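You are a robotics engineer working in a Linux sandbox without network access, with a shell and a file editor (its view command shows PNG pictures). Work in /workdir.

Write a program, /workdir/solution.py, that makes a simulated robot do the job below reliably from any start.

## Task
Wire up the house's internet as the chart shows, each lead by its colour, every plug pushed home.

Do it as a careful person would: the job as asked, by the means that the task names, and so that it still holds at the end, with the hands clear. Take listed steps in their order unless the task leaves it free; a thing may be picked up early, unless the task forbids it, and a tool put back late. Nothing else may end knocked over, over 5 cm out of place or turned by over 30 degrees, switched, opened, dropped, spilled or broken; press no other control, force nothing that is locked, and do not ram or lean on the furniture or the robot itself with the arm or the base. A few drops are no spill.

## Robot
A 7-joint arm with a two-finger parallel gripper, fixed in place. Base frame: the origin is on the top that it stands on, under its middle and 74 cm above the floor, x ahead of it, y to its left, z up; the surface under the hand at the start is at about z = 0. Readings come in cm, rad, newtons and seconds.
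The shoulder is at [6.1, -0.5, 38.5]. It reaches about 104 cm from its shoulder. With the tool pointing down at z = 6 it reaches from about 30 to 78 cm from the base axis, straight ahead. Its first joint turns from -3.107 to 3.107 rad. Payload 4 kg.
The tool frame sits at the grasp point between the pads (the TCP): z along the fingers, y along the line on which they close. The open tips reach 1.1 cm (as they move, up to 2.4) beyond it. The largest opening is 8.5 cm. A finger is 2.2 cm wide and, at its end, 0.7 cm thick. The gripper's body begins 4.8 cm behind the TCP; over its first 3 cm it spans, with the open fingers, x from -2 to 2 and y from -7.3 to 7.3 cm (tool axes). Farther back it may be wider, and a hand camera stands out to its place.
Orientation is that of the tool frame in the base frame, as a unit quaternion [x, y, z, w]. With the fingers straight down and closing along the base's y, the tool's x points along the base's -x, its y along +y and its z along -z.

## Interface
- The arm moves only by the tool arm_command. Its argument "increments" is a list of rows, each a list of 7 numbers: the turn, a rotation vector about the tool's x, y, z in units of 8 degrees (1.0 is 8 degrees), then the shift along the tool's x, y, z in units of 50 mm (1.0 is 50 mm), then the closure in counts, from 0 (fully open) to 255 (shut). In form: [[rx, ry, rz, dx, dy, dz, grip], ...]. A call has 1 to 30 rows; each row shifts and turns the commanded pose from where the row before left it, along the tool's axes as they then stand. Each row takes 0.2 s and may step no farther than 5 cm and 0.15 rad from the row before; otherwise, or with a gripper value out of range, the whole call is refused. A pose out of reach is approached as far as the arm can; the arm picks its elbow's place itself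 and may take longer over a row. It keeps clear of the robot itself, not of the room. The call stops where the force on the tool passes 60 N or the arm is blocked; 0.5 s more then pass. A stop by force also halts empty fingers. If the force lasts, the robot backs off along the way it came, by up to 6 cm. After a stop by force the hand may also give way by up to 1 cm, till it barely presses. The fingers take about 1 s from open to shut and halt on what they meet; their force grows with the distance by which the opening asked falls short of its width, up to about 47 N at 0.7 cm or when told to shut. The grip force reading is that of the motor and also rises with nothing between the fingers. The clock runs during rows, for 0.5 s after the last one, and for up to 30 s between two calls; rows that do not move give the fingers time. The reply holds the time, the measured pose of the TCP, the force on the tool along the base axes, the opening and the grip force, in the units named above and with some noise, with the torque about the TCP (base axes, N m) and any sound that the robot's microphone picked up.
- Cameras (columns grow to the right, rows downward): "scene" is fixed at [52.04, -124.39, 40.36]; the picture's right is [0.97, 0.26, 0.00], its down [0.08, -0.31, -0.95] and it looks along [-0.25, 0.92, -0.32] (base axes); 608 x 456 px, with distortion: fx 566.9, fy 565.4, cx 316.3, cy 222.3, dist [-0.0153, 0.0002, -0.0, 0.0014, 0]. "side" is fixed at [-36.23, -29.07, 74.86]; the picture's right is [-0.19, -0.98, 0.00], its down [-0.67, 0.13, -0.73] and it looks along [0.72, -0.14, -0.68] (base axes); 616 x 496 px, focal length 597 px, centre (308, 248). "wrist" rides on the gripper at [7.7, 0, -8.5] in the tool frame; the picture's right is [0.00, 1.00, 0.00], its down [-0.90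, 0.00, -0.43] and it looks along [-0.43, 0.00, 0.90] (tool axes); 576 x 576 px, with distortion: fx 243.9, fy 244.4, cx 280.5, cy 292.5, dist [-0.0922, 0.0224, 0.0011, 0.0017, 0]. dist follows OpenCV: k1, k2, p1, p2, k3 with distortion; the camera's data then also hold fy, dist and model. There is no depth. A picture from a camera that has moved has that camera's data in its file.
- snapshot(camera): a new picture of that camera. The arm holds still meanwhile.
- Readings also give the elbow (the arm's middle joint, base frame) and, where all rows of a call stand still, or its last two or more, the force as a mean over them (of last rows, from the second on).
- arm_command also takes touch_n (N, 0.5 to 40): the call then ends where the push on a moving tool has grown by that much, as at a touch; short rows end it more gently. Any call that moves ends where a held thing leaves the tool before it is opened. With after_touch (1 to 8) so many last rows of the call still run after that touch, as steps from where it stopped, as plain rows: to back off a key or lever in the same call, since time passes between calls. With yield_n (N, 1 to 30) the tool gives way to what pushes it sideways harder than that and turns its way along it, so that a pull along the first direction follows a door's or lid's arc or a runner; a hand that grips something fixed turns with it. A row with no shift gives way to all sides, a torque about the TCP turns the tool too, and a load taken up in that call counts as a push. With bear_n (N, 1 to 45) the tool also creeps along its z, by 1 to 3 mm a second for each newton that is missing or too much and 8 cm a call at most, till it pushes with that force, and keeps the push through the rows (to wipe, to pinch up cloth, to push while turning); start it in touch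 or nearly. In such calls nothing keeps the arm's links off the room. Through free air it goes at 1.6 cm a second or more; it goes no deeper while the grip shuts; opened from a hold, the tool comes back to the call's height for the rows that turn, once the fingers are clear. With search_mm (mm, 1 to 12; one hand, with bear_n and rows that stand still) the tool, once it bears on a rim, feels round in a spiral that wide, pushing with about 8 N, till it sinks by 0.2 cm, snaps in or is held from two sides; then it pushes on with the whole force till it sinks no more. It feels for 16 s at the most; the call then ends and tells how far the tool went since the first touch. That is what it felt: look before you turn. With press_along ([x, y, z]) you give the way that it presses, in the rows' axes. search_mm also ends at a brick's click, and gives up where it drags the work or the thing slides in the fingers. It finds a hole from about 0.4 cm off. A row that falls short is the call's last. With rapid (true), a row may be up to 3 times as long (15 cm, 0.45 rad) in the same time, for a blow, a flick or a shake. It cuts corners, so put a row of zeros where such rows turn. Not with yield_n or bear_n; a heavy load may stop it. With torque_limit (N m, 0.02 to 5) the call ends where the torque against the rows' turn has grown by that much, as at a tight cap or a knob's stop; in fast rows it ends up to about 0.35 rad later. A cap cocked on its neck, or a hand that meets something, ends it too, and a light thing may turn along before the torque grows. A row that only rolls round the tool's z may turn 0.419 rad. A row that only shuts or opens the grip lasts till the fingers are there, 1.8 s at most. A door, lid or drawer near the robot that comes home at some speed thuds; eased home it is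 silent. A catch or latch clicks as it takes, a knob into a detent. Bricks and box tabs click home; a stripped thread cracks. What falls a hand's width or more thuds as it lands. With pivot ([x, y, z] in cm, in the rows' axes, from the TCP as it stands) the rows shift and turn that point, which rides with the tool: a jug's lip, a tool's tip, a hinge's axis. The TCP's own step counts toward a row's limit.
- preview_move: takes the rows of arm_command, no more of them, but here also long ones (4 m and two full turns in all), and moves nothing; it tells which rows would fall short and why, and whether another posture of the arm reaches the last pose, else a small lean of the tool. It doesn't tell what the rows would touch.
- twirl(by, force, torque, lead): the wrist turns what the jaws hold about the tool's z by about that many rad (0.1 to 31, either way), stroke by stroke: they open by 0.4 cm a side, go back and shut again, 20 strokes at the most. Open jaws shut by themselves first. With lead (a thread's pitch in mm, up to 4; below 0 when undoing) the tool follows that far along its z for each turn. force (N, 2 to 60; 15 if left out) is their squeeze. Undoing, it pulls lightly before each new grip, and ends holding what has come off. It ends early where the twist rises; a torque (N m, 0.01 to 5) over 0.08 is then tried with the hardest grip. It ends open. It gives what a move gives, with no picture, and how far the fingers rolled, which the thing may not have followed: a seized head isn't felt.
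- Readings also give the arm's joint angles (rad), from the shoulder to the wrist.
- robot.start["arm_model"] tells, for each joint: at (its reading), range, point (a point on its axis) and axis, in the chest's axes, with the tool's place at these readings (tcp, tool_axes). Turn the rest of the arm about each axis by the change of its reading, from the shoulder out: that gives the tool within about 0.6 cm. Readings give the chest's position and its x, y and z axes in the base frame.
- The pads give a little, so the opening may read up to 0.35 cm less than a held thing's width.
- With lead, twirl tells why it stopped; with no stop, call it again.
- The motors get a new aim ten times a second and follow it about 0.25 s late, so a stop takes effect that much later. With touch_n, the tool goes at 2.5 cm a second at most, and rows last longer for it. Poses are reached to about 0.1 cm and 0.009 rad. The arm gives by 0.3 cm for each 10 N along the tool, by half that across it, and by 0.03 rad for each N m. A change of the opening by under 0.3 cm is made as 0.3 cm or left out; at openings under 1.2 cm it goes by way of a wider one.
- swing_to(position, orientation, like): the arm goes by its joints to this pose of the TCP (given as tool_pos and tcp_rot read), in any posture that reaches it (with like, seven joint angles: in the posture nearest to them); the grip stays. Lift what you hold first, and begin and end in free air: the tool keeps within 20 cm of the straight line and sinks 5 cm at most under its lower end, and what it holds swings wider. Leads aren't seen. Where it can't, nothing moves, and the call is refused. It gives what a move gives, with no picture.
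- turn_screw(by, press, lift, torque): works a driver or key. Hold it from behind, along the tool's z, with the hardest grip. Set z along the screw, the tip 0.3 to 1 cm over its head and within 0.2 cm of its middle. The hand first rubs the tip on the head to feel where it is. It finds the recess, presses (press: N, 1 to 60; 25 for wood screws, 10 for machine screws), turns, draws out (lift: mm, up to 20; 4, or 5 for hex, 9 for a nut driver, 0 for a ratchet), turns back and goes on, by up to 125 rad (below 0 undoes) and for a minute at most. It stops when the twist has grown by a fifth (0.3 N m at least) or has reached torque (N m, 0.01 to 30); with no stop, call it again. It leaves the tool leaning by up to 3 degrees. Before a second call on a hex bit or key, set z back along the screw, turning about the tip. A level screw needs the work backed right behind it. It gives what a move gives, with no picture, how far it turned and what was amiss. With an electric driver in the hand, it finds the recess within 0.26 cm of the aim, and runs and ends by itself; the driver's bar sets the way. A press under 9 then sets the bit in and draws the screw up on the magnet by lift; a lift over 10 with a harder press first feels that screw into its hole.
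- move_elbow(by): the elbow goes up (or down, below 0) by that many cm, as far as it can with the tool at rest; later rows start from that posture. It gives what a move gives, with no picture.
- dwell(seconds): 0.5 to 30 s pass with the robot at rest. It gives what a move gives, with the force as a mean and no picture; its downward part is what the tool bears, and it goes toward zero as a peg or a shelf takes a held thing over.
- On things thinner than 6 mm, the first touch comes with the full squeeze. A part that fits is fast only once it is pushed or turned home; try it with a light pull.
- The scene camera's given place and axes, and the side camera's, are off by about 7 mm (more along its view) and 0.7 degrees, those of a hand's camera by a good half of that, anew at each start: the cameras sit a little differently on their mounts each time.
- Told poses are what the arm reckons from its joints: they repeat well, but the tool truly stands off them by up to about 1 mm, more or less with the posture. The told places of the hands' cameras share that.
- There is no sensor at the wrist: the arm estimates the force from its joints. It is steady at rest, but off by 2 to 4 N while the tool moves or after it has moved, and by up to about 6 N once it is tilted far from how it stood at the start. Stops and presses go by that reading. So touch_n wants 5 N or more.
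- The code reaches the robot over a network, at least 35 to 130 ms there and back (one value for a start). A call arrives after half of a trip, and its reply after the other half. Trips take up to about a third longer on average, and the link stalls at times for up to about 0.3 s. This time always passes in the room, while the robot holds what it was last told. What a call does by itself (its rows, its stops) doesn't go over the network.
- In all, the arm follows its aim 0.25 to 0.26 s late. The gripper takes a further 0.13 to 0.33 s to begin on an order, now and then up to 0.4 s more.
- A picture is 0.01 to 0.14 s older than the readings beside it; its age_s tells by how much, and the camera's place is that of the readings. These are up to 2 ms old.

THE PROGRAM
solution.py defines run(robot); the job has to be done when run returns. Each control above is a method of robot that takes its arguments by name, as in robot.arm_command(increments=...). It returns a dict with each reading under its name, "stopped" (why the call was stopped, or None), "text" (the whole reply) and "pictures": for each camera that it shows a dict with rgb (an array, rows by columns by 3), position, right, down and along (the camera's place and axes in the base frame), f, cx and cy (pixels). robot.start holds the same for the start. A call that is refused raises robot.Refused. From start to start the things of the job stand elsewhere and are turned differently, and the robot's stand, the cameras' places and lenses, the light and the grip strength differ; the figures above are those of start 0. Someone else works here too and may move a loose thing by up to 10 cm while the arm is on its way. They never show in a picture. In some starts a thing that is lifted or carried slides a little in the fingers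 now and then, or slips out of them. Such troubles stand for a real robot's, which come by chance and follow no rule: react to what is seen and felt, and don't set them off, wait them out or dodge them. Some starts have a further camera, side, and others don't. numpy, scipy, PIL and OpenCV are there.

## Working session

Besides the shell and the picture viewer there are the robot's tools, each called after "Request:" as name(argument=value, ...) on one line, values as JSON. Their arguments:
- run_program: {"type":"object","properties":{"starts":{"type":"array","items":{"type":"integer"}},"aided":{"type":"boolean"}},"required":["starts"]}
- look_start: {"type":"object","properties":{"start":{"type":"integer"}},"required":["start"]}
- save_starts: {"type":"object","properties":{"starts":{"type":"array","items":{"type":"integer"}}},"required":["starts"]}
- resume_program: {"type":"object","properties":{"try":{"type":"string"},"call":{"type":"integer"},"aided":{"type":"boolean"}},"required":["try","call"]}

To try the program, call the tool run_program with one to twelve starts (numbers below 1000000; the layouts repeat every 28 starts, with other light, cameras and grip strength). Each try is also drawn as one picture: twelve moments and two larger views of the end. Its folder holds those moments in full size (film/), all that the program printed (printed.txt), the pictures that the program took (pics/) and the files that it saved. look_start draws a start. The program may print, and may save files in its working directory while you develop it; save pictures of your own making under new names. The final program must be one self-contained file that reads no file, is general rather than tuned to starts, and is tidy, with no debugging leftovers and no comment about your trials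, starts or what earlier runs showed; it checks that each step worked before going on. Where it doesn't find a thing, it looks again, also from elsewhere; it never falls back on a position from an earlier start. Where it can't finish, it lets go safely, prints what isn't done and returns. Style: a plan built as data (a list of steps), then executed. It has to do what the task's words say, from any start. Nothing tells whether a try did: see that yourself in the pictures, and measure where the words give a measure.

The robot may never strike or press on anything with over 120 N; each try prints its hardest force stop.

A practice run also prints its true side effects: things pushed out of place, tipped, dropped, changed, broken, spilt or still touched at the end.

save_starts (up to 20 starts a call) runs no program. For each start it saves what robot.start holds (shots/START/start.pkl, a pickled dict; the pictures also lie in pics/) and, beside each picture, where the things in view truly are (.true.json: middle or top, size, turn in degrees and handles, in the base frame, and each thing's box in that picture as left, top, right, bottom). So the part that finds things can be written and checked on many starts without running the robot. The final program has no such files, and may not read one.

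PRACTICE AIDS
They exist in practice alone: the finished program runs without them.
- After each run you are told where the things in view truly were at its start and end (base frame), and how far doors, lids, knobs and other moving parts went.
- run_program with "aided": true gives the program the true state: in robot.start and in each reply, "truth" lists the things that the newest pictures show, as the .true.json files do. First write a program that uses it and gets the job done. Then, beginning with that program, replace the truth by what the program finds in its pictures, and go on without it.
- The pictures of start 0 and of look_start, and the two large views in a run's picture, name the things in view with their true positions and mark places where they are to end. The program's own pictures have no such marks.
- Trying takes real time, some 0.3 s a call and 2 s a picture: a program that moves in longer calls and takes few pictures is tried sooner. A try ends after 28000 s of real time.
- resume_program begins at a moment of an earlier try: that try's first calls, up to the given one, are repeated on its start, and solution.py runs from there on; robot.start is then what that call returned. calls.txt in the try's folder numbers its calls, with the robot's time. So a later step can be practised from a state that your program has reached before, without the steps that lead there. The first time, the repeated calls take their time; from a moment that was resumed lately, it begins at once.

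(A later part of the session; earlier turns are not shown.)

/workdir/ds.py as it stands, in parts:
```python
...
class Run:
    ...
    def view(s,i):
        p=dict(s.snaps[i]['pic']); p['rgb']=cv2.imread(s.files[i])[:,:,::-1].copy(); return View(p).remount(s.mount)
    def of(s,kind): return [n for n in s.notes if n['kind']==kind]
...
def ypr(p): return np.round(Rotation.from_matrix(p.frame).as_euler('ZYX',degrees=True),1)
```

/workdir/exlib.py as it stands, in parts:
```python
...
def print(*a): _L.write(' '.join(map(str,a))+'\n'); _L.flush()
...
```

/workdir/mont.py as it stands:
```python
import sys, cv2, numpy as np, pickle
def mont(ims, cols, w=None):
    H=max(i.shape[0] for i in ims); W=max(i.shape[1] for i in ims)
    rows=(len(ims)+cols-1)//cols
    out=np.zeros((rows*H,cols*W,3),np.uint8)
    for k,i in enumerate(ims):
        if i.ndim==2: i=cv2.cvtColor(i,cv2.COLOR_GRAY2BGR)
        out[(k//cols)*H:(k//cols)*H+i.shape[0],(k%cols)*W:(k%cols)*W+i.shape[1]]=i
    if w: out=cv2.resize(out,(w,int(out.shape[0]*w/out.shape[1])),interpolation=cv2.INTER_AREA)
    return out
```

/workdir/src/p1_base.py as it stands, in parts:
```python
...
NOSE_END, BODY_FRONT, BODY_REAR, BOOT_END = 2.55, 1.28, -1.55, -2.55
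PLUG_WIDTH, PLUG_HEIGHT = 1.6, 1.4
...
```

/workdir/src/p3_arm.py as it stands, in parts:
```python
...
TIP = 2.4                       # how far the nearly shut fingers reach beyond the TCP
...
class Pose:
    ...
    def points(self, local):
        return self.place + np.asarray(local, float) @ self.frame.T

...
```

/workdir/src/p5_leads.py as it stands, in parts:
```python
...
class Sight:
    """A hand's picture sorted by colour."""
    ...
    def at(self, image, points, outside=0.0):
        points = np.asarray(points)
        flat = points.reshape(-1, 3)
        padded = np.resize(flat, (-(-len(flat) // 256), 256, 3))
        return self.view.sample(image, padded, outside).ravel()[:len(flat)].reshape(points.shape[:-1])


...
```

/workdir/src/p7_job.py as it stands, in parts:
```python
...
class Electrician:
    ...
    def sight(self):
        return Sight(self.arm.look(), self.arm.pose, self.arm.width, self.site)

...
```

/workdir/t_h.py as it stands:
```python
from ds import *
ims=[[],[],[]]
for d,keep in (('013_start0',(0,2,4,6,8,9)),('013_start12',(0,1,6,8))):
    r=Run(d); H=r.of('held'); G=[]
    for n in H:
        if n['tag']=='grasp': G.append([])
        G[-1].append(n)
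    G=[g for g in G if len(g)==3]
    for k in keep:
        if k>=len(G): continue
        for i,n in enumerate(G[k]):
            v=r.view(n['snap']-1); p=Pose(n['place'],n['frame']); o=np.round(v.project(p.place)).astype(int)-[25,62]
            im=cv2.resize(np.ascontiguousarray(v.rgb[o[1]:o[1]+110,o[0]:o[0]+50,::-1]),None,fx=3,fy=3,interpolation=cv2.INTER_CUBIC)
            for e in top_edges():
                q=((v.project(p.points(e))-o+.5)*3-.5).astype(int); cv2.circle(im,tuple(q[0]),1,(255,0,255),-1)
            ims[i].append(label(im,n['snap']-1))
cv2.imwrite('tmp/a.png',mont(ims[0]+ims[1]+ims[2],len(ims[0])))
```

```bash
cd /workdir && grep -v -e "push" -e "hardest" runs/013_start12/log.txt | cut -c1-220 | head -150
```

```text
grey ('rooms', '106') t 45.9 snap 15
  plug [9.45, -5.05, 0.7] [6.56, 1.06, 0.68] q 0.86 res 0.21 3 TRUE d=[0.04, -0.06, -0.01] yaw+1 tilt90 z[0.0, 1.4]
  grip 0 body serves cost 0.0 in way 0.0
  took 1.6 err [0.0, -0.07, -0.0] F [-2.5, -1.9, -0.8]
   held grasp TRUE d=[0.04, 0.0, 0.01] yaw+0 tilt90 z[0.0, 1.4]
   held over TRUE d=[0.12, -0.01, -0.03] yaw+0 tilt90 z[6.2, 7.6]
   held front TRUE d=[0.1, -0.05, 0.04] yaw+0 tilt90 z[2.7, 4.2]
    [71 arm_command t=96]  ['heard: snap']
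grey ('router', '4') t 106.1 snap 24
  plug [6.57, -7.54, 0.71] [50.36, 0.81, -2.66] q 0.9 res 0.39 3 TRUE d=[0.07, 0.01, -0.02] yaw+1 tilt90 z[0.0, 1.4]
  grip 0 body serves cost 0.0 in way 0.0
  took 1.6 err [-0.01, 0.03, -0.01] F [-0.3, -0.9, 0.9]
   held grasp TRUE d=[0.08, -0.03, 0.01] yaw-1 tilt90 z[0.0, 1.4]
   held over TRUE d=[0.12, 0.05, 0.03] yaw+0 tilt90 z[6.3, 7.7]
   held front TRUE d=[0.11, -0.01, 0.03] yaw+0 tilt90 z[2.8, 4.2]
    [109 arm_command t=144]  ['heard: snap']
blue ('router', '1') t 153.8 snap 33
  plug [17.14, -9.52, 0.66] [21.39, 1.13, -1.05] q 0.91 res 0.31 3 TRUE d=[0.04, 0.01, 0.03] yaw+1 tilt90 z[0.0, 1.4]
  grip 0 body serves cost 0.0 in way 0.0
  took 1.6 err [-0.0, -0.03, 0.05] F [-0.6, -1.5, 1.0]
   held grasp TRUE d=[0.0, -0.04, -0.05] yaw-0 tilt90 z[0.0, 1.4]
   held over TRUE d=[0.05, 0.04, -0.03] yaw+0 tilt90 z[6.3, 7.7]
   held front TRUE d=[0.04, 0.05, -0.03] yaw+0 tilt90 z[2.8, 4.2]
    [147 arm_command t=196]  ['heard: snap']
blue ('rooms', '102') t 205.6 snap 42
  plug [20.82, -3.32, 0.64] [-33.03, 0.36, 1.06] q 0.91 res 0.3 3 TRUE d=[0.02, 0.03, 0.05] yaw-1 tilt90 z[0.0, 1.4]
  grip 0 body serves cost 0.0 in way 0.0
  took 1.6 err [-0.08, -0.07, 0.03] F [-1.1, 0.3, 0.9]
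   held grasp TRUE d=[0.08, -0.02, -0.03] yaw+0 tilt90 z[0.0, 1.4]
   held over TRUE d=[0.13, -0.01, -0.04] yaw-0 tilt90 z[6.3, 7.7]
   held front TRUE d=[0.1, -0.07, -0.02] yaw-0 tilt90 z[2.8, 4.2]
    [189 arm_command t=248]  ['heard: snap']
red ('router', '3') t 256.3 snap 51
  plug [29.57, -9.1, 0.73] [13.19, 0.65, -4.48] q 0.77 res 0.36 3 TRUE d=[0.03, 0.05, -0.03] yaw+1 tilt90 z[0.0, 1.4]
  grip 16 boot serves cost 0.93 in way 0.21
    [215 arm_command t=274] stopped in row 12: the force on the tool changed by as much as was asked; the commanded po ["stopped in row 12: the force on the tool changed by as much as was asked; the commanded pose now li
  TROUBLE the fingers met something on their way down
red ('router', '3') t 283.3 snap 57
  plug [29.87, -8.99, 0.78] [14.04, 1.42, -3.14] q 0.77 res 0.39 3 TRUE d=[0.12, 0.03, -0.08] yaw+1 tilt90 z[0.0, 1.4]
  grip 17 boot serves cost 1.14 in way 0.21
  took 0.88 err [0.01, -0.02, 0.02] F [-1.0, -0.9, -2.0]
   held grasp TRUE d=[0.12, 0.03, 0.0] yaw+0 tilt90 z[0.0, 1.4]
    [242 arm_command t=313] stopped in row 21: the force on the tool changed by as much as was asked; the commanded po ["stopped in row 21: the force on the tool changed by as much as was asked; the commanded pose now li
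  TROUBLE the arm was stopped on its way: stopped in row 21: the force on the tool changed by as much as was asked; the commanded pose now lies on the row's line, as far along as the tool got
    [245 arm_command t=318] stopped in row 12: the force on the tool changed by as much as was asked; the commanded po ["stopped in row 12: the force on the tool changed by as much as was asked; the commanded pose now li
red ('router', '3') t 326.4 snap 64
  plug [11.68, -5.68, 1.44] [12.59, 10.25, -3.17] q 0.9 res 0.27 3 TRUE d=[0.1, 0.06, -0.03] yaw+0 tilt80 z[0.2, 2.5]
  grip 0 body serves cost 0.0 in way 0.0
  took 1.6 err [-0.0, 0.04, -0.01] F [-2.9, -0.8, -0.4]
   held grasp TRUE d=[0.11, 0.03, -0.12] yaw+1 tilt80 z[0.2, 2.5]
   held over TRUE d=[0.19, 0.01, -0.12] yaw+0 tilt89 z[7.0, 8.5]
   held front TRUE d=[0.15, -0.05, -0.06] yaw+0 tilt90 z[2.6, 4.1]
    [279 arm_command t=361]  ['heard: snap']
red ('rooms', '101') t 369.7 snap 73
  plug [31.44, -5.9, 0.66] [-46.39, 2.34, 4.11] q 0.82 res 0.41 3 TRUE d=[0.06, -0.03, 0.04] yaw-2 tilt90 z[0.0, 1.4]
  grip 19 boot serves cost 1.04 in way 0.19
  took 0.88 err [-0.06, -0.01, 0.0] F [-3.0, -1.7, 2.0]
   held grasp TRUE d=[0.06, -0.03, -0.0] yaw-2 tilt90 z[0.0, 1.4]
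   held over TRUE d=[0.02, 0.14, -0.68] yaw+2 tilt67 z[4.6, 8.0]
   held front TRUE d=[-0.03, 0.15, -0.69] yaw+2 tilt66 z[1.1, 4.5]
    [321 arm_command t=418] stopped in row 3: it sank and bears again, or is held from two sides; the commanded pose i ['the tool went since the first touch: [0.01, 0.81, 0.25]', 'stopped in row 3: it sank and bears agai
   felt [0.24, 3.49, 1.07]
  TROUBLE the red plug does not go in
red ('rooms', '101') t 434.6 snap 82
  plug [13.11, 1.75, 1.01] [40.49, 4.49, -13.62] q 0.9 res 0.46 3 TRUE d=[-0.03, 0.04, -0.01] yaw-0 tilt86 z[-0.1, 2.1]
  TROUBLE the plug lies out of the hand's reach
red ('rooms', '101') t 455.7 snap 87
  plug [13.12, 1.69, 1.07] [39.31, 3.62, -17.64] q 0.9 res 0.22 3 TRUE d=[0.03, 0.03, -0.07] yaw+1 tilt86 z[-0.1, 2.1]
  grip 25 boot serves cost 1.07 in way 0.0
    [367 arm_command t=475] stopped in row 12: the force on the tool changed by as much as was asked; the commanded po ["stopped in row 12: the force on the tool changed by as much as was asked; the commanded pose now li
  TROUBLE the fingers met something on their way down
red ('rooms', '101') t 485.4 snap 93
  plug [13.1, 1.68, 1.06] [40.0, 4.57, -13.12] q 0.89 res 0.25 3 TRUE d=[0.1, -0.06, -0.08] yaw+1 tilt86 z[-0.1, 2.1]
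  grip 25 boot serves cost 1.67 in way 0.0
    [393 arm_command t=506] stopped in row 11: the force on the tool changed by as much as was asked; the commanded po ["stopped in row 11: the force on the tool changed by as much as was asked; the commanded pose now li
  TROUBLE the fingers met something on their way down
red ('rooms', '101') t 516.4 snap 99
  plug [13.13, 1.68, 1.07] [38.89, 5.02, -16.46] q 0.88 res 0.3 3 TRUE d=[0.13, -0.03, -0.09] yaw+2 tilt86 z[-0.1, 2.1]
  grip 25 boot serves cost 2.27 in way 0.0
    [417 arm_command t=536] stopped in row 12: the force on the tool changed by as much as was asked; the commanded po ["stopped in row 12: the force on the tool changed by as much as was asked; the commanded pose now li
  TROUBLE the fingers met something on their way down
red ('rooms', '101') t 546.7 snap 105
  plug [13.11, 1.71, 1.02] [39.4, 4.83, -15.59] q 0.9 res 0.26 3 TRUE d=[0.08, -0.04, -0.03] yaw+2 tilt86 z[-0.1, 2.1]
  grip 41 boot SHIFT cost 2.7 in way 0.0
    [441 arm_command t=567] stopped in row 12: the force on the tool changed by as much as was asked; the commanded po ["stopped in row 12: the force on the tool changed by as much as was asked; the commanded pose now li
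  TROUBLE the fingers met something on their way down
red ('rooms', '101') t 577.1 snap 111
  plug [13.14, 1.71, 1.09] [39.17, 3.78, -17.34] q 0.9 res 0.34 3 TRUE d=[0.1, -0.0, -0.09] yaw+2 tilt86 z[-0.1, 2.1]
  grip 25 boot serves cost 3.01 in way 0.0
    [465 arm_command t=597] stopped in row 12: the force on the tool changed by as much as was asked; the commanded po ["stopped in row 12: the force on the tool changed by as much as was asked; the commanded pose now li
  TROUBLE the fingers met something on their way down
red ('rooms', '101') t 607.0 snap 117
  plug [13.13, 1.7, 1.08] [39.33, 4.96, -17.8] q 0.88 res 0.28 3 TRUE d=[0.11, -0.01, -0.08] yaw+2 tilt86 z[-0.1, 2.1]
  grip 41 boot SHIFT cost 3.46 in way 0.0
    [489 arm_command t=626] stopped in row 12: the force on the tool changed by as much as was asked; the commanded po ["stopped in row 12: the force on the tool changed by as much as was asked; the commanded pose now li
  TROUBLE the fingers met something on their way down
red ('rooms', '101') t 637.0 snap 123
  plug [13.11, 1.72, 1.03] [39.4, 4.13, -16.44] q 0.88 res 0.24 3 TRUE d=[0.07, -0.03, -0.05] yaw+2 tilt86 z[-0.1, 2.1]
  grip 25 boot serves cost 3.77 in way 0.0
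    [513 arm_command t=657] stopped in row 12: the force on the tool changed by as much as was asked; the commanded po ["stopped in row 12: the force on the tool changed by as much as was asked; the commanded pose now li
  TROUBLE the fingers met something on their way down
green ('rooms', '104') t 668.2 snap 129
  plug [-15.41, -12.41, 0.68] [-12.81, 0.6, -0.21] q 0.91 res 0.24 3 TRUE d=[0.09, -0.01, 0.01] yaw-0 tilt90 z[0.0, 1.4]
  grip 0 body serves cost 0.0 in way 0.0
  took 1.6 err [-0.01, -0.03, -0.03] F [-1.0, -3.6, 1.1]
   held grasp TRUE d=[-0.01, -0.01, 0.03] yaw+1 tilt90 z[0.0, 1.4]
   held over TRUE d=[0.04, -0.01, -0.02] yaw+0 tilt90 z[6.2, 7.6]
   held front TRUE d=[0.11, -0.01, 0.04] yaw-0 tilt90 z[2.7, 4.2]
    [553 arm_command t=722]  ['heard: snap']
green ('router', '2') t 731.3 snap 138
  plug [-3.36, -16.1, 0.85] [82.34, 7.34, -5.87] q 0.92 res 0.25 3 TRUE d=[0.03, 0.02, -0.05] yaw+2 tilt84 z[-0.1, 1.8]
  grip 28 body SHIFT cost 1.69 in way 0.03
  took 1.63 err [-0.04, -0.05, -0.04] F [-2.2, -1.4, -1.5]
  spot [4.14, -12.0, 0.7] 25.0 busy 0.0
green ('router', '2') t 770.8 snap 144
  plug [4.33, -12.09, 0.91] [53.55, 5.92, -6.39] q 0.92 res 0.31 3 TRUE d=[0.06, -0.06, -0.02] yaw+2 tilt85 z[-0.1, 1.8]
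  grip 0 body serves cost 0.28 in way 0.05
  took 1.6 err [0.01, 0.04, 0.0] F [-0.5, -1.0, 1.6]
   held grasp TRUE d=[0.07, 0.04, -0.01] yaw+0 tilt86 z[-0.1, 1.8]
   held over TRUE d=[0.11, 0.01, -0.03] yaw+0 tilt92 z[6.4, 8.0]
   held front TRUE d=[0.07, 0.01, -0.09] yaw-0 tilt92 z[2.7, 4.3]
    [629 arm_command t=814] stopped in row 3: the arm was blocked; the commanded pose is now the measured one ['stops so far: 1', 'stopped in row 3: the arm was blocked; the commanded pose is now the measured one']
    [630 arm_command t=815]  ['stops so far: 1']
    [631 arm_command t=826] stopped in row 3: it sank and bears again, or is held from two sides; the commanded pose i ['the tool went since the first touch: [0.02, 0.13, -0.01]', 'stops so far: 1', 'stopped in row 3: it
   felt [-0.04, 1.2, 0.21]
    [632 arm_command t=828]  ['stops so far: 1']
    [633 arm_command t=829]  ['stops so far: 1']
    [634 arm_command t=830]  ['stops so far: 1']
    [635 arm_command t=831]  ['stops so far: 1']
    [636 arm_command t=833]  ['stops so far: 1']
    [637 arm_command t=834]  ['stops so far: 1']
    [638 arm_command t=835]  ['stops so far: 1']
    [639 arm_command t=837] stopped in row 3: the arm was blocked; the commanded pose is now the measured one ['stops so far: 2', 'stopped in row 3: the arm was blocked; the commanded pose is now the measured one']
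    [640 arm_command t=838]  ['stops so far: 2']
    [641 arm_command t=839]  ['stops so far: 2']
    [642 arm_command t=840]  ['out of reach, approached as far as the arm can: row 1 (row 1: joint 7 at its end (1 is at the shoulder); short by 0.3 cm and 0.0 rad)', 'stops so far: 2']
    [643 arm_command t=841]  ['out of reach, approached as far as the arm can: row 2 (row 2: joint 7 at its end (1 is at the shoulder); short by 1.2 cm and 0.017 rad)', 'stops so far: 2']
    [644 arm_command t=842]  ['out of reach, approached as far as the arm can: row 3 (row 3: joint 7 at its end (1 is at the shoulder); short by 0.9 cm and 0.017 rad)', 'the forearm leant on something, up to 9 N', 'stops
  TROUBLE the arm was stopped on its way: stopped in row 1: the arm was blocked (forearm on something outside); the commanded pose is now the measured one
yellow ('modem', 'LAN') t 851.7 snap 153
  plug [-1.92, -13.84, 0.72] [34.58, -0.02, -2.8] q 0.89 res 0.27 3 TRUE d=[0.06, 0.04, -0.02] yaw+0 tilt90 z[0.0, 1.4]
  grip 5 body serves cost 2.12 in way 0.73
  took 1.72 err [0.0, 0.07, 0.08] F [-1.3, -2.0, -0.5]
  spot [-3.42, -16.5, 0.7] 25.0 busy 0.0
  TROUBLE the arm was stopped on its way: stopped in row 7: the force on the tool changed by as much as was asked; the commanded pose now lies on the row's line, as far along as the tool got
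yellow ('modem', 'LAN') t 888.5 snap 159
  plug [-3.37, -13.88, 0.69] [38.34, 0.02, -3.61] q 0.9 res 0.25 3 TRUE d=[0.06, -0.03, -0.0] yaw+1 tilt90 z[0.0, 1.4]
  grip 29 nose SHIFT cost 1.9 in way 0.0
  took 1.16 err [0.03, -0.05, 0.0] F [-0.1, -2.5, 1.9]
  spot [-4.87, -16.5, 0.7] 25.0 busy 0.0
```

View /workdir/runs/013_start0/film.png

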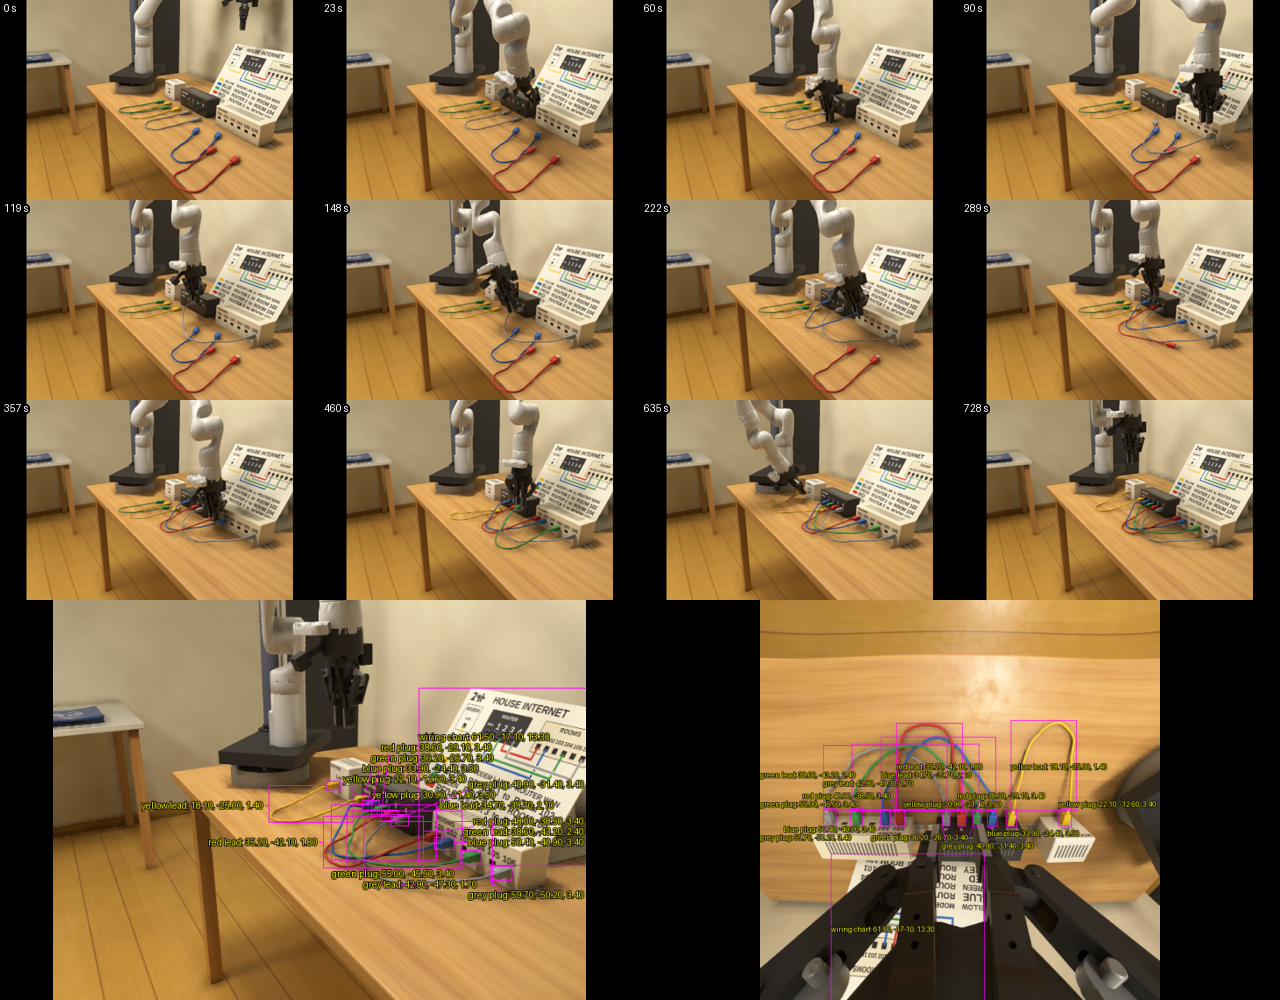

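```bash
cd /workdir && python t_h.py && python -c "
import pickle
s=pickle.load(open('shots/0/start.pkl','rb'))
import pprint
pprint.pprint(s['arm_model']); print(s['text'])
"
```

```text
{'at': [0.28222, 0.55885, 0.76794, 1.41529, -0.38991, 1.32261, -2.63719],
 'axis': [[0.0, 0.0, 1.0],
          [-0.2784, 0.9605, 0.0],
          [-0.5093, -0.1476, -0.8478],
          [0.3653, 0.8549, -0.3683],
          [-0.8487, 0.4685, 0.2456],
          [0.4833, 0.8755, 0.0001],
          [-0.0002, 0.0, 1.0]],
 'point': [[6.0, 0.0, -12.83],
           [6.15, -0.52, 0.0],
           [17.04, 1.98, 17.84],
           [27.99, 5.63, 35.44],
           [45.91, -3.59, 30.09],
           [54.91, -8.54, 27.49],
           [54.92, -8.52, 10.74]],
 'range': [[-3.05433, 3.05433],
           [-2.19911, 2.19911],
           [-3.05433, 3.05433],
           [0.03491, 2.53073],
           [-3.05433, 3.05433],
           [-2.04204, 2.04204],
           [-3.05433, 3.05433]],
 'slides': [False, False, False, False, False, False, False],
 'tcp': [54.92, -8.52, -3.46],
 'tool_axes': [[-1.0, 0.0001, -0.0002],
               [0.0001, 1.0, 0.0],
               [0.0002, 0.0, -1.0]]}
t: 0.0
tool_pos: [54.92, -8.51, 35.02]
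tcp_rot: [0.0, 1.0, 0.0, 0.0]
force: [0.0, 0.0, 0.0]
wrist_torque: [0.0, 0.0, 0.0]
width: 8.53
finger_force: 0.1
joint angles: [0.283, 0.559, 0.768, 1.415, -0.389, 1.323, -2.637]
elbow: [28.0, 5.61, 73.9]
chest position: [0.01, -0.0, 38.47]
chest axes: [[1.0, 0.0, 0.0], [0.0, 1.0, 0.0], [0.0, 0.0, 1.0]]
```

View /workdir/tmp/a.png

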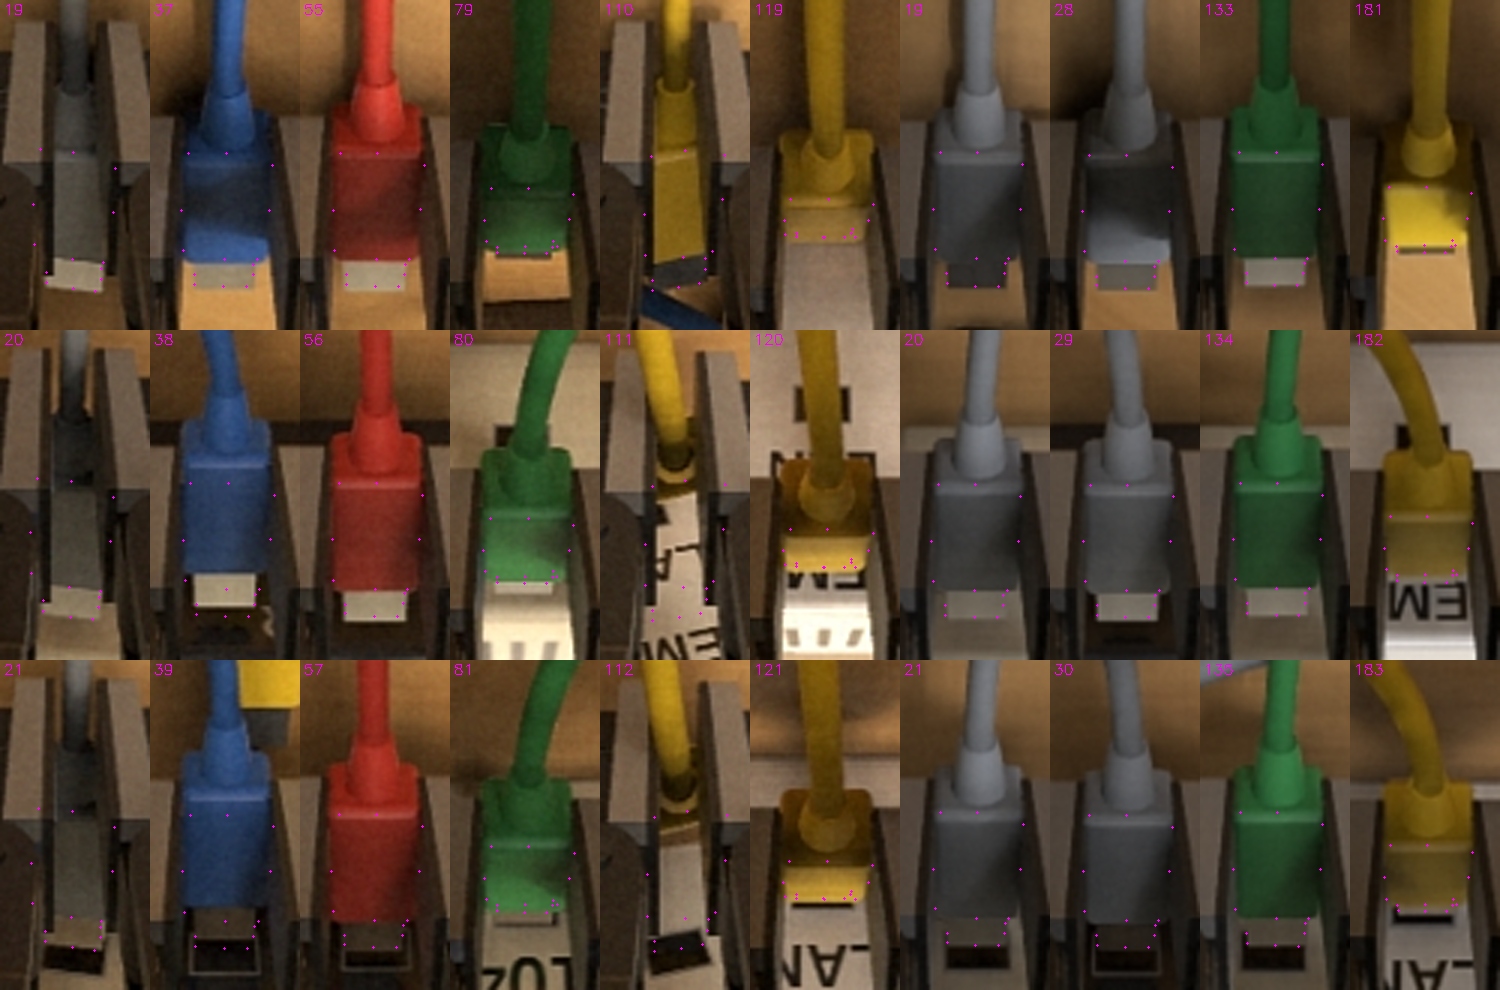

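```bash
cd /workdir && grep -v -e "push" -e "hardest" -e "stops so far" runs/013_start0/log.txt | cut -c1-160 | head -100; head -5 runs/013_start12/calls.txt; cat lay.py | head -30
```

```text
grey ('rooms', '106') t 44.4 snap 15
  plug [9.73, -5.23, 0.67] [-4.95, 0.44, 1.0] q 0.84 res 0.27 3 TRUE d=[0.1, 0.0, 0.05] yaw-0 tilt90 z[0.0, 1.4]
  grip 18 boot serves cost 0.45 in way 0.0
  took 0.88 err [-0.04, -0.03, -0.01] F [-1.3, 2.4, 0.8]
   held grasp TRUE d=[0.1, 0.0, 0.0] yaw+1 tilt90 z[0.0, 1.4]
   held over TRUE d=[0.01, -0.04, 0.02] yaw+1 tilt90 z[6.3, 7.7]
   held front TRUE d=[0.03, -0.03, -0.04] yaw+1 tilt90 z[2.7, 4.1]
    [66 arm_command t=86]  ['heard: snap']
grey ('router', '4') t 95.2 snap 24
  plug [11.82, -6.89, 0.69] [43.67, 0.85, -0.56] q 0.91 res 0.35 3 TRUE d=[0.12, 0.02, 0.03] yaw+1 tilt90 z[0.0, 1.4]
  grip 0 body serves cost 0.0 in way 0.0
  took 1.6 err [0.05, -0.01, -0.04] F [-0.1, 2.7, -0.6]
   held grasp TRUE d=[0.08, -0.06, 0.05] yaw-0 tilt90 z[0.0, 1.4]
   held over TRUE d=[0.09, -0.06, 0.05] yaw-0 tilt90 z[6.3, 7.7]
   held front TRUE d=[0.13, -0.06, 0.01] yaw-0 tilt90 z[2.8, 4.3]
    [105 arm_command t=132]  ['heard: snap']
blue ('router', '1') t 140.6 snap 33
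  plug [17.51, -11.02, 0.72] [32.26, 0.58, -1.66] q 0.91 res 0.24 3 TRUE d=[0.05, 0.04, -0.0] yaw+1 tilt90 z[0.0, 1.4]
  grip 0 body serves cost 0.0 in way 0.0
  took 1.6 err [-0.02, -0.02, -0.04] F [-1.2, 1.8, 1.5]
   held grasp TRUE d=[0.09, -0.03, 0.04] yaw-0 tilt90 z[0.0, 1.4]
   held over TRUE d=[0.08, -0.0, -0.44] yaw-0 tilt95 z[5.5, 7.4]
   held front TRUE d=[0.1, -0.03, -0.43] yaw+0 tilt95 z[2.0, 3.9]
    [146 arm_command t=185]  ['heard: snap']
blue ('rooms', '102') t 194.7 snap 42
  plug [23.65, -2.38, 0.7] [-36.08, 0.12, 1.4] q 0.92 res 0.34 3 TRUE d=[0.02, -0.01, 0.02] yaw+0 tilt90 z[0.0, 1.4]
  grip 10 body serves cost 0.16 in way 0.0
  took 1.6 err [-0.01, 0.03, 0.03] F [0.1, 0.8, 0.4]
   held grasp TRUE d=[0.02, -0.05, -0.03] yaw-0 tilt90 z[0.0, 1.4]
   held over TRUE d=[-0.01, -0.02, -0.18] yaw+0 tilt90 z[6.2, 7.6]
   held front TRUE d=[-0.01, -0.0, -0.11] yaw+0 tilt90 z[2.7, 4.1]
    [185 arm_command t=234]  ['heard: snap']
red ('router', '3') t 241.8 snap 51
  plug [30.51, -14.9, 0.76] [14.73, 2.59, -1.94] q 0.93 res 0.26 3 TRUE d=[0.09, 0.03, -0.04] yaw+2 tilt90 z[0.0, 1.4]
  grip 0 body serves cost 0.0 in way 0.0
  took 1.6 err [0.06, 0.03, -0.07] F [-1.8, 0.8, 0.0]
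   held grasp TRUE d=[0.02, -0.0, 0.04] yaw+0 tilt90 z[0.0, 1.5]
   held over TRUE d=[0.01, -0.01, 0.09] yaw-0 tilt92 z[6.3, 7.9]
   held front TRUE d=[0.03, -0.01, 0.06] yaw+0 tilt93 z[2.7, 4.3]
    [221 arm_command t=285]  ['heard: snap']
red ('rooms', '101') t 293.6 snap 60
  plug [28.46, -12.76, 0.68] [-60.15, 0.48, 7.47] q 0.92 res 0.4 3 TRUE d=[-0.05, 0.02, 0.03] yaw-1 tilt90 z[0.0, 1.4]
  grip 17 boot serves cost 3.02 in way 1.03
  took 1.32 err [0.07, -0.04, 0.11] F [-2.5, 0.8, 1.4]
  spot [23.96, -9.0, 0.7] -25.0 busy 0.0
red ('rooms', '101') t 326.5 snap 66
  plug [24.21, -9.44, 0.77] [-41.47, 3.01, 1.46] q 0.93 res 0.29 3 TRUE d=[0.01, -0.02, 0.05] yaw-1 tilt87 z[-0.1, 1.6]
  grip 0 body serves cost 0.0 in way 0.0
  took 1.6 err [0.03, -0.04, 0.02] F [-1.3, 2.5, 1.9]
   held grasp TRUE d=[-0.03, -0.06, 0.03] yaw-0 tilt87 z[-0.1, 1.6]
   held over TRUE d=[-0.05, 0.01, 0.04] yaw-0 tilt90 z[6.4, 7.8]
   held front TRUE d=[0.0, -0.03, -0.04] yaw+0 tilt90 z[2.8, 4.2]
    [283 arm_command t=360]  ['heard: snap']
green ('rooms', '104') t 369.7 snap 75
  plug [-7.86, -8.78, 0.7] [-8.39, 0.37, -0.36] q 0.9 res 0.29 3 TRUE d=[0.06, 0.01, 0.02] yaw+0 tilt90 z[0.0, 1.4]
  grip 4 body serves cost 0.6 in way 0.14
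  took 1.6 err [0.02, 0.08, -0.07] F [-1.8, 0.4, 0.3]
   held grasp TRUE d=[0.03, -0.08, 0.07] yaw+0 tilt90 z[0.0, 1.4]
   held over TRUE d=[0.05, 0.02, 0.05] yaw-0 tilt94 z[6.1, 7.9]
   held front TRUE d=[0.01, -0.08, 0.06] yaw+0 tilt95 z[2.6, 4.4]
    [324 arm_command t=420]  ['heard: snap']
green ('router', '2') t 429.7 snap 84
  plug [-5.92, -9.89, 1.12] [69.68, 8.63, -19.35] q 0.91 res 0.24 3 TRUE d=[-0.02, -0.04, -0.02] yaw+3 tilt82 z[-0.2, 2.4]
  grip 28 body SHIFT cost 1.6 in way 0.0
  took 1.6 err [0.09, 0.01, -0.02] F [-0.8, 0.9, 0.5]
  spot [12.08, -6.0, 0.7] 25.0 busy 0.0
green ('router', '2') t 472.2 snap 90
  plug [12.14, -6.04, 0.93] [23.71, 10.39, -2.32] q 0.91 res 0.25 3 TRUE d=[0.06, -0.03, 0.0] yaw+0 tilt80 z[-0.2, 2.1]
  grip 0 body serves cost 0.15 in way 0.0
  took 1.6 err [0.05, 0.04, 0.0] F [1.0, 1.8, 0.5]
   held grasp TRUE d=[-0.01, -0.07, 0.1] yaw+0 tilt80 z[-0.2, 2.1]
   held over TRUE d=[0.01, -0.03, 0.03] yaw-0 tilt90 z[6.6, 8.1]
   held front TRUE d=[0.02, -0.06, 0.07] yaw+0 tilt90 z[2.8, 4.2]
    [389 arm_command t=510]  ['heard: snap']
yellow ('router', 'WAN') t 530.8 snap 103
  TROUBLE the yellow plug cannot be seen from near
yellow ('modem', 'LAN') t 540.6 snap 106
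  plug [-2.99, -6.67, 0.72] [-22.76, 0.29, -0.54] q 0.71 res 0.17 3 TRUE d=[0.09, -0.04, 0.0] yaw-0 tilt90 z[0.0, 1.4]
  grip 19 boot serves cost 0.83 in way 0.11
  took 0.88 err [0.0, 0.01, 0.02] F [-0.1, 1.1, -0.4]
   held grasp TRUE d=[0.09, -0.04, -0.0] yaw+1 tilt90 z[0.0, 1.4]
   held over TRUE d=[-0.3, 0.31, -1.23] yaw+12 tilt46 z[3.4, 8.0]
   held front TRUE d=[-0.26, 0.35, -1.21] yaw+13 tilt46 z[0.0, 4.6]
    [454 arm_command t=593] stopped in row 3: it sank and bears again, or is held from two sides; the commanded pose i ['the tool went since the first touch: [0
   felt [0.15, 3.3, 1.21]
  TROUBLE the yellow plug does not go in
    [458 arm_command t=600] stopped in row 3: the force on the tool changed by as much as was asked; the commanded pos ["stopped in row 3: the force on the tool
yellow ('modem', 'LAN') t 608.3 snap 115
  plug [-21.42, -4.31, 0.82] [14.61, 5.14, 0.13] q 0.9 res 0.23 3 TRUE d=[0.11, -0.0, 0.01] yaw+0 tilt85 z[-0.1, 1.8]
  grip 6 body serves cost 0.49 in way 0.0
  took 1.6 err [0.01, -0.03, -0.0] F [-3.9, 2.4, -0.2]
   held grasp TRUE d=[0.02, -0.03, 0.0] yaw+0 tilt85 z[-0.1, 1.7]
   held over TRUE d=[0.08, 0.03, 0.07] yaw+0 tilt90 z[6.6, 8.0]
   held front TRUE d=[0.03, -0.03, 0.05] yaw-0 tilt91 z[2.7, 4.2]
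    [498 arm_command t=642]  ['heard: snap']
yellow ('router', 'WAN') t 650.4 snap 124
  plug [-1.48, -5.24, 0.66] [-31.12, -0.01, 2.2] q 0.83 res 0.23 3 TRUE d=[0.03, 0.05, 0.06] yaw-1 tilt90 z[0.0, 1.4]
  grip 35 boot SHIFT cost 2.05 in way 0.0
  took 0.4 err [0.02, -0.07, -0.03] F [-1.7, 1.5, 0.4]
  spot [-5.98, -6.0, 0.7] -25.0 busy 0.0
1 1.6 s arm_command
2 7.4 s swing_to
3 9.4 s arm_command
4 9.6 s snapshot
5 12.4 s arm_command
import json,pickle,numpy as np,cv2
from mont import mont
def truth(s):
    out={}
    for c in ['scene','wrist','side']:
        for t in json.load(open(f'shots/{s}/pics/000_{c}.true.json'))['things']:
            out[(t['name'],tuple(t['centre']))]=t
    return list(out.values())
if __name__=='__main__':
  for s in range(32):
    T=truth(s)
    P=[t for t in T if 'plug' in t['name']]
    r=[np.hypot(t['centre'][0]-6,t['centre'][1]) for t in P]
    print(s,len(P),'r %.1f %.1f'%(min(r),max(r)),'z',sorted(set(t['centre'][2] for t in P)),'tilt',sorted(set(t.get('tilt') for t in P)),'yaw',[int(t['yaw']) for t in P], set(t['name'] for t in T if 'plug' not in t['name'] and 'lead' not in t['name']), set(tuple(t['size']) for t in P))
```

```bash
cd /workdir && cat > t_k.py <<'E'
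from ds import *
def edge_contrast(sight, image, plugs, x, z, ys):
    pass
def fit_held(sight, colour, plug, pivot):
    """The pose of a plug that may have slid or tipped between the pads, and how well it shows."""
    image = cv2.GaussianBlur(np.sqrt(sight.view.rgb.astype(np.float32)), (0, 0), 0.7)
    slope = np.linalg.norm(cv2.Sobel(image, cv2.CV_32F, 0, 1, scale=1 / 8), axis=2)
    forward, up, pitch = (a.ravel() for a in np.meshgrid(np.arange(-0.3, 0.31, 0.15), np.arange(-1.0, 0.5, 0.03), np.arange(-45, 45.1, 1.5)))
    shifts = np.c_[forward, 0 * forward, up]
    turns = Rotation.from_euler("y", pitch[:, None], degrees=True).as_matrix()

    def mean_at(image, xs, ys, zs):
        local = np.array(np.meshgrid(xs, ys, zs)).reshape(3, -1).T
        moved = np.einsum("nij,pj->npi", turns, local - pivot) + pivot + shifts[:, None]
        return sight.at(image, plug.points(moved)).mean(axis=1)

    top, across = PLUG_HEIGHT / 2 - 0.03, np.linspace(-0.3, 0.3, 5)
    edges = sum(weight * np.tanh(mean_at(slope, [x], across, [z]) / 0.6) for weight, x, z in
                ((1.0, BODY_REAR + 0.04, top), (1.0, BODY_FRONT - 0.03, top), (0.6, NOSE_END - 0.03, 0.38)))
    own = sight.colour[colour]
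    shown = mean_at(own, np.linspace(BODY_REAR, BODY_FRONT - 0.2, 6), across[::2], [top])
    rear = mean_at(own, [BODY_REAR], [-0.55, 0.55], [-0.5, -0.2, 0.2])
    beyond = mean_at(own, [NOSE_END + 0.4, NOSE_END + 0.7], across[::2], [0.5]) if colour == "grey" else mean_at(own, [BODY_FRONT + 0.2, BODY_FRONT+0.4], across[::2], [top])
    belief = np.log1p((forward / 0.1) ** 2 + (up / 0.25) ** 2 + (pitch / 5) ** 2)
    score = edges + 2 * shown - 1.0 * beyond - 0.15 * belief
    i = np.argmax(score)
    return plug @ Pose(pivot + shifts[i] - turns[i] @ pivot, turns[i]), (forward[i], up[i], pitch[i], edges[i], shown[i], beyond[i])
ims=[]
for d in sys.argv[1:]:
    r=Run(d)
    for n in r.of('held'):
        if n['tag']=='grasp': continue
        i=n['snap']-1; s=r.sight(i); p=Pose(n['place'],n['frame']); sn=r.snaps[i]
        hand=Pose(np.array(sn['tool'][0],float),Rotation.from_quat(sn['tool'][1]).as_matrix())
        tip=p.local(hand.points([0,0,TIP])); 
        pivot=np.array([max(tip[0],-1.9),0,0.15 if sn['width']>1.3 else 0])
        s=Sight(r.view(i),hand,max(sn['width'],1.0),r.site)
        t0=time.time(); q,info=fit_held(s,n['colour'],p,pivot)
        ts=[t for t in sn['truth'] if t['name']==n['colour']+' plug']
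        t=min(ts,key=lambda t:np.linalg.norm(t['centre']-p.place))
        print(d[-7:],i,n['tag'],n['colour'],'w',sn['width'],np.round(info,2),'est',np.round(p.local(q.place),2)[[0,2]],'pitch %.0f'%ypr(q)[1],'TRUE',np.round(p.local(t['centre']),2)[[0,2]],90-t['tilt'],'%.1fs'%(time.time()-t0))
E
python t_k.py 013_start0 013_start12
```

```text
_start0 20 over grey w 0.88 [0.   0.08 1.5  2.45 0.   0.  ] est [-0.    0.03] pitch 2 TRUE [0.01 0.02] 0 0.1s
_start0 21 front grey w 0.88 [ 0.3  -0.13 45.    2.04  0.66  0.32] est [-0.26 -1.47] pitch 45 TRUE [ 0.03 -0.04] 0 0.1s
_start0 29 over grey w 1.6 [0.   0.02 0.   2.49 0.   0.  ] est [0.   0.02] pitch 0 TRUE [0.09 0.05] 0 0.1s
_start0 30 front grey w 1.6 [-0.3  -1.   39.    1.93  0.71  0.06] est [-0.48 -1.21] pitch 39 TRUE [0.13 0.01] 0 0.1s
_start0 38 over blue w 1.6 [ 0.   -0.34  0.    2.54  0.97  0.  ] est [ 0.   -0.34] pitch 0 TRUE [ 0.08 -0.44] -5 0.1s
_start0 39 front blue w 1.6 [ 0.   -0.31  0.    2.44  0.99  0.  ] est [ 0.   -0.31] pitch 0 TRUE [ 0.1  -0.43] -5 0.1s
_start0 47 over blue w 1.6 [ 0.   -0.22  0.    2.5   1.    0.  ] est [ 0.   -0.22] pitch -0 TRUE [-0.01 -0.18] 0 0.1s
_start0 48 front blue w 1.6 [ 0.   -0.19 -1.5   2.52  0.99  0.  ] est [ 0.   -0.18] pitch -1 TRUE [-0.01 -0.11] 0 0.1s
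_start0 56 over red w 1.6 [ 0.   -0.04 -1.5   2.57  1.    0.  ] est [ 0.   -0.03] pitch -1 TRUE [0.01 0.09] -2 0.1s
_start0 57 front red w 1.6 [0.   0.08 1.5  2.4  1.   0.  ] est [-0.    0.07] pitch 1 TRUE [0.03 0.06] -3 0.1s
_start0 71 over red w 1.6 [ 0.   -0.1   0.    2.57  1.    0.  ] est [-0.  -0.1] pitch 0 TRUE [-0.05  0.04] 0 0.1s
_start0 72 front red w 1.6 [ 0.   -0.1   0.    2.55  1.    0.  ] est [-0.  -0.1] pitch 0 TRUE [ 0.   -0.04] 0 0.1s
_start0 80 over green w 1.6 [ 0.   -0.04 -4.5   2.52  1.    0.05] est [ 0.01 -0.02] pitch -4 TRUE [0.05 0.05] -4 0.1s
_start0 81 front green w 1.6 [ 0.    0.08 -3.    2.25  1.    0.07] est [0.01 0.09] pitch -4 TRUE [0.01 0.06] -5 0.1s
_start0 95 over green w 1.6 [ 0.   -0.01  0.    2.55  1.    0.  ] est [ 0.   -0.01] pitch -0 TRUE [0.01 0.03] 0 0.1s
_start0 96 front green w 1.6 [0.   0.02 0.   2.32 1.   0.  ] est [0.   0.02] pitch 0 TRUE [0.02 0.07] 0 0.1s
_start0 111 over yellow w 0.85 [-0.3   0.05 36.    2.54  0.66  0.  ] est [-0.66 -1.07] pitch 36 TRUE [-0.3  -1.23] 44 0.1s
_start0 112 front yellow w 0.85 [-0.15  0.26 42.    2.47  0.71  0.18] est [-0.64 -1.01] pitch 42 TRUE [-0.26 -1.21] 44 0.1s
_start0 120 over yellow w 1.6 [0.   0.05 0.   2.51 0.75 0.06] est [-0.    0.05] pitch -0 TRUE [0.08 0.07] 0 0.1s
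_start0 121 front yellow w 1.6 [0.   0.05 0.   2.58 0.93 0.11] est [-0.    0.05] pitch -0 TRUE [0.03 0.05] -1 0.1s
_start0 135 over yellow w 1.6 [0.   0.02 0.   2.54 1.   0.  ] est [-0.    0.02] pitch 0 TRUE [0.02 0.12] 0 0.1s
_start0 136 front yellow w 1.6 [ 0.    0.02 -1.5   2.55  1.    0.  ] est [0.   0.03] pitch -1 TRUE [0.05 0.11] 0 0.1s
start12 20 over grey w 1.6 [0.   0.11 3.   2.41 0.   0.  ] est [-0.01  0.09] pitch 3 TRUE [ 0.12 -0.03] 0 0.1s
start12 21 front grey w 1.6 [-0.3  -1.   37.5   1.96  0.88  0.1 ] est [-0.47 -1.2 ] pitch 38 TRUE [0.1  0.04] 0 0.1s
start12 29 over grey w 1.6 [0.   0.17 3.   2.45 0.   0.  ] est [-0.01  0.15] pitch 3 TRUE [0.12 0.03] 0 0.1s
start12 30 front grey w 1.6 [-0.3  -1.   36.    1.82  0.88  0.  ] est [-0.46 -1.2 ] pitch 36 TRUE [0.11 0.03] 0 0.1s
start12 38 over blue w 1.6 [ 0.   -0.07  0.    2.51  0.99  0.  ] est [-0.   -0.07] pitch 0 TRUE [ 0.05 -0.03] 0 0.1s
start12 39 front blue w 1.6 [ 0.   -0.07  0.    2.41  1.    0.  ] est [-0.   -0.07] pitch 0 TRUE [ 0.04 -0.03] 0 0.1s
start12 47 over blue w 1.6 [ 0.   -0.04  0.    2.51  0.98  0.  ] est [-0.   -0.04] pitch 0 TRUE [ 0.13 -0.04] 0 0.1s
start12 48 front blue w 1.6 [ 0.   -0.04  0.    2.46  0.98  0.  ] est [ 0.   -0.04] pitch -0 TRUE [ 0.1  -0.02] 0 0.1s
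start12 69 over red w 1.6 [ 0.   -0.04  1.5   2.57  1.    0.  ] est [-0.   -0.05] pitch 2 TRUE [ 0.19 -0.12] 1 0.1s
start12 70 front red w 1.6 [ 0.   -0.04  0.    2.39  1.    0.  ] est [ 0.   -0.04] pitch 0 TRUE [ 0.15 -0.06] 0 0.1s
start12 78 over red w 0.83 [ 0.15  0.29 27.    2.38  0.86  0.04] est [-0.06 -0.57] pitch 27 TRUE [ 0.02 -0.68] 23 0.1s
start12 79 front red w 0.83 [ 0.    0.47 28.5   2.37  0.89  0.07] est [-0.23 -0.44] pitch 29 TRUE [-0.03 -0.69] 24 0.1s
start12 134 over green w 1.6 [ 0.   -0.01  0.    2.5   1.    0.  ] est [ 0.   -0.01] pitch 0 TRUE [ 0.04 -0.02] 0 0.1s
start12 135 front green w 1.6 [ 0.   -0.01  0.    2.48  1.    0.  ] est [-0.   -0.01] pitch -0 TRUE [0.11 0.04] 0 0.1s
start12 149 over green w 1.6 [ 0.   -0.01 -1.5   2.5   1.    0.  ] est [0. 0.] pitch -2 TRUE [ 0.11 -0.03] -2 0.1s
start12 150 front green w 1.6 [0.   0.05 1.5  2.28 1.   0.  ] est [-0.    0.04] pitch 1 TRUE [ 0.07 -0.09] -2 0.1s
start12 182 over yellow w 1.6 [ 0.   -0.04 -1.5   2.51  0.93  0.  ] est [ 0.   -0.03] pitch -2 TRUE [ 0.13 -0.04] 0 0.1s
start12 183 front yellow w 1.6 [ 0.   -0.04 -1.5   2.5   0.96  0.  ] est [ 0.   -0.03] pitch -1 TRUE [ 0.1  -0.01] 0 0.1s
```

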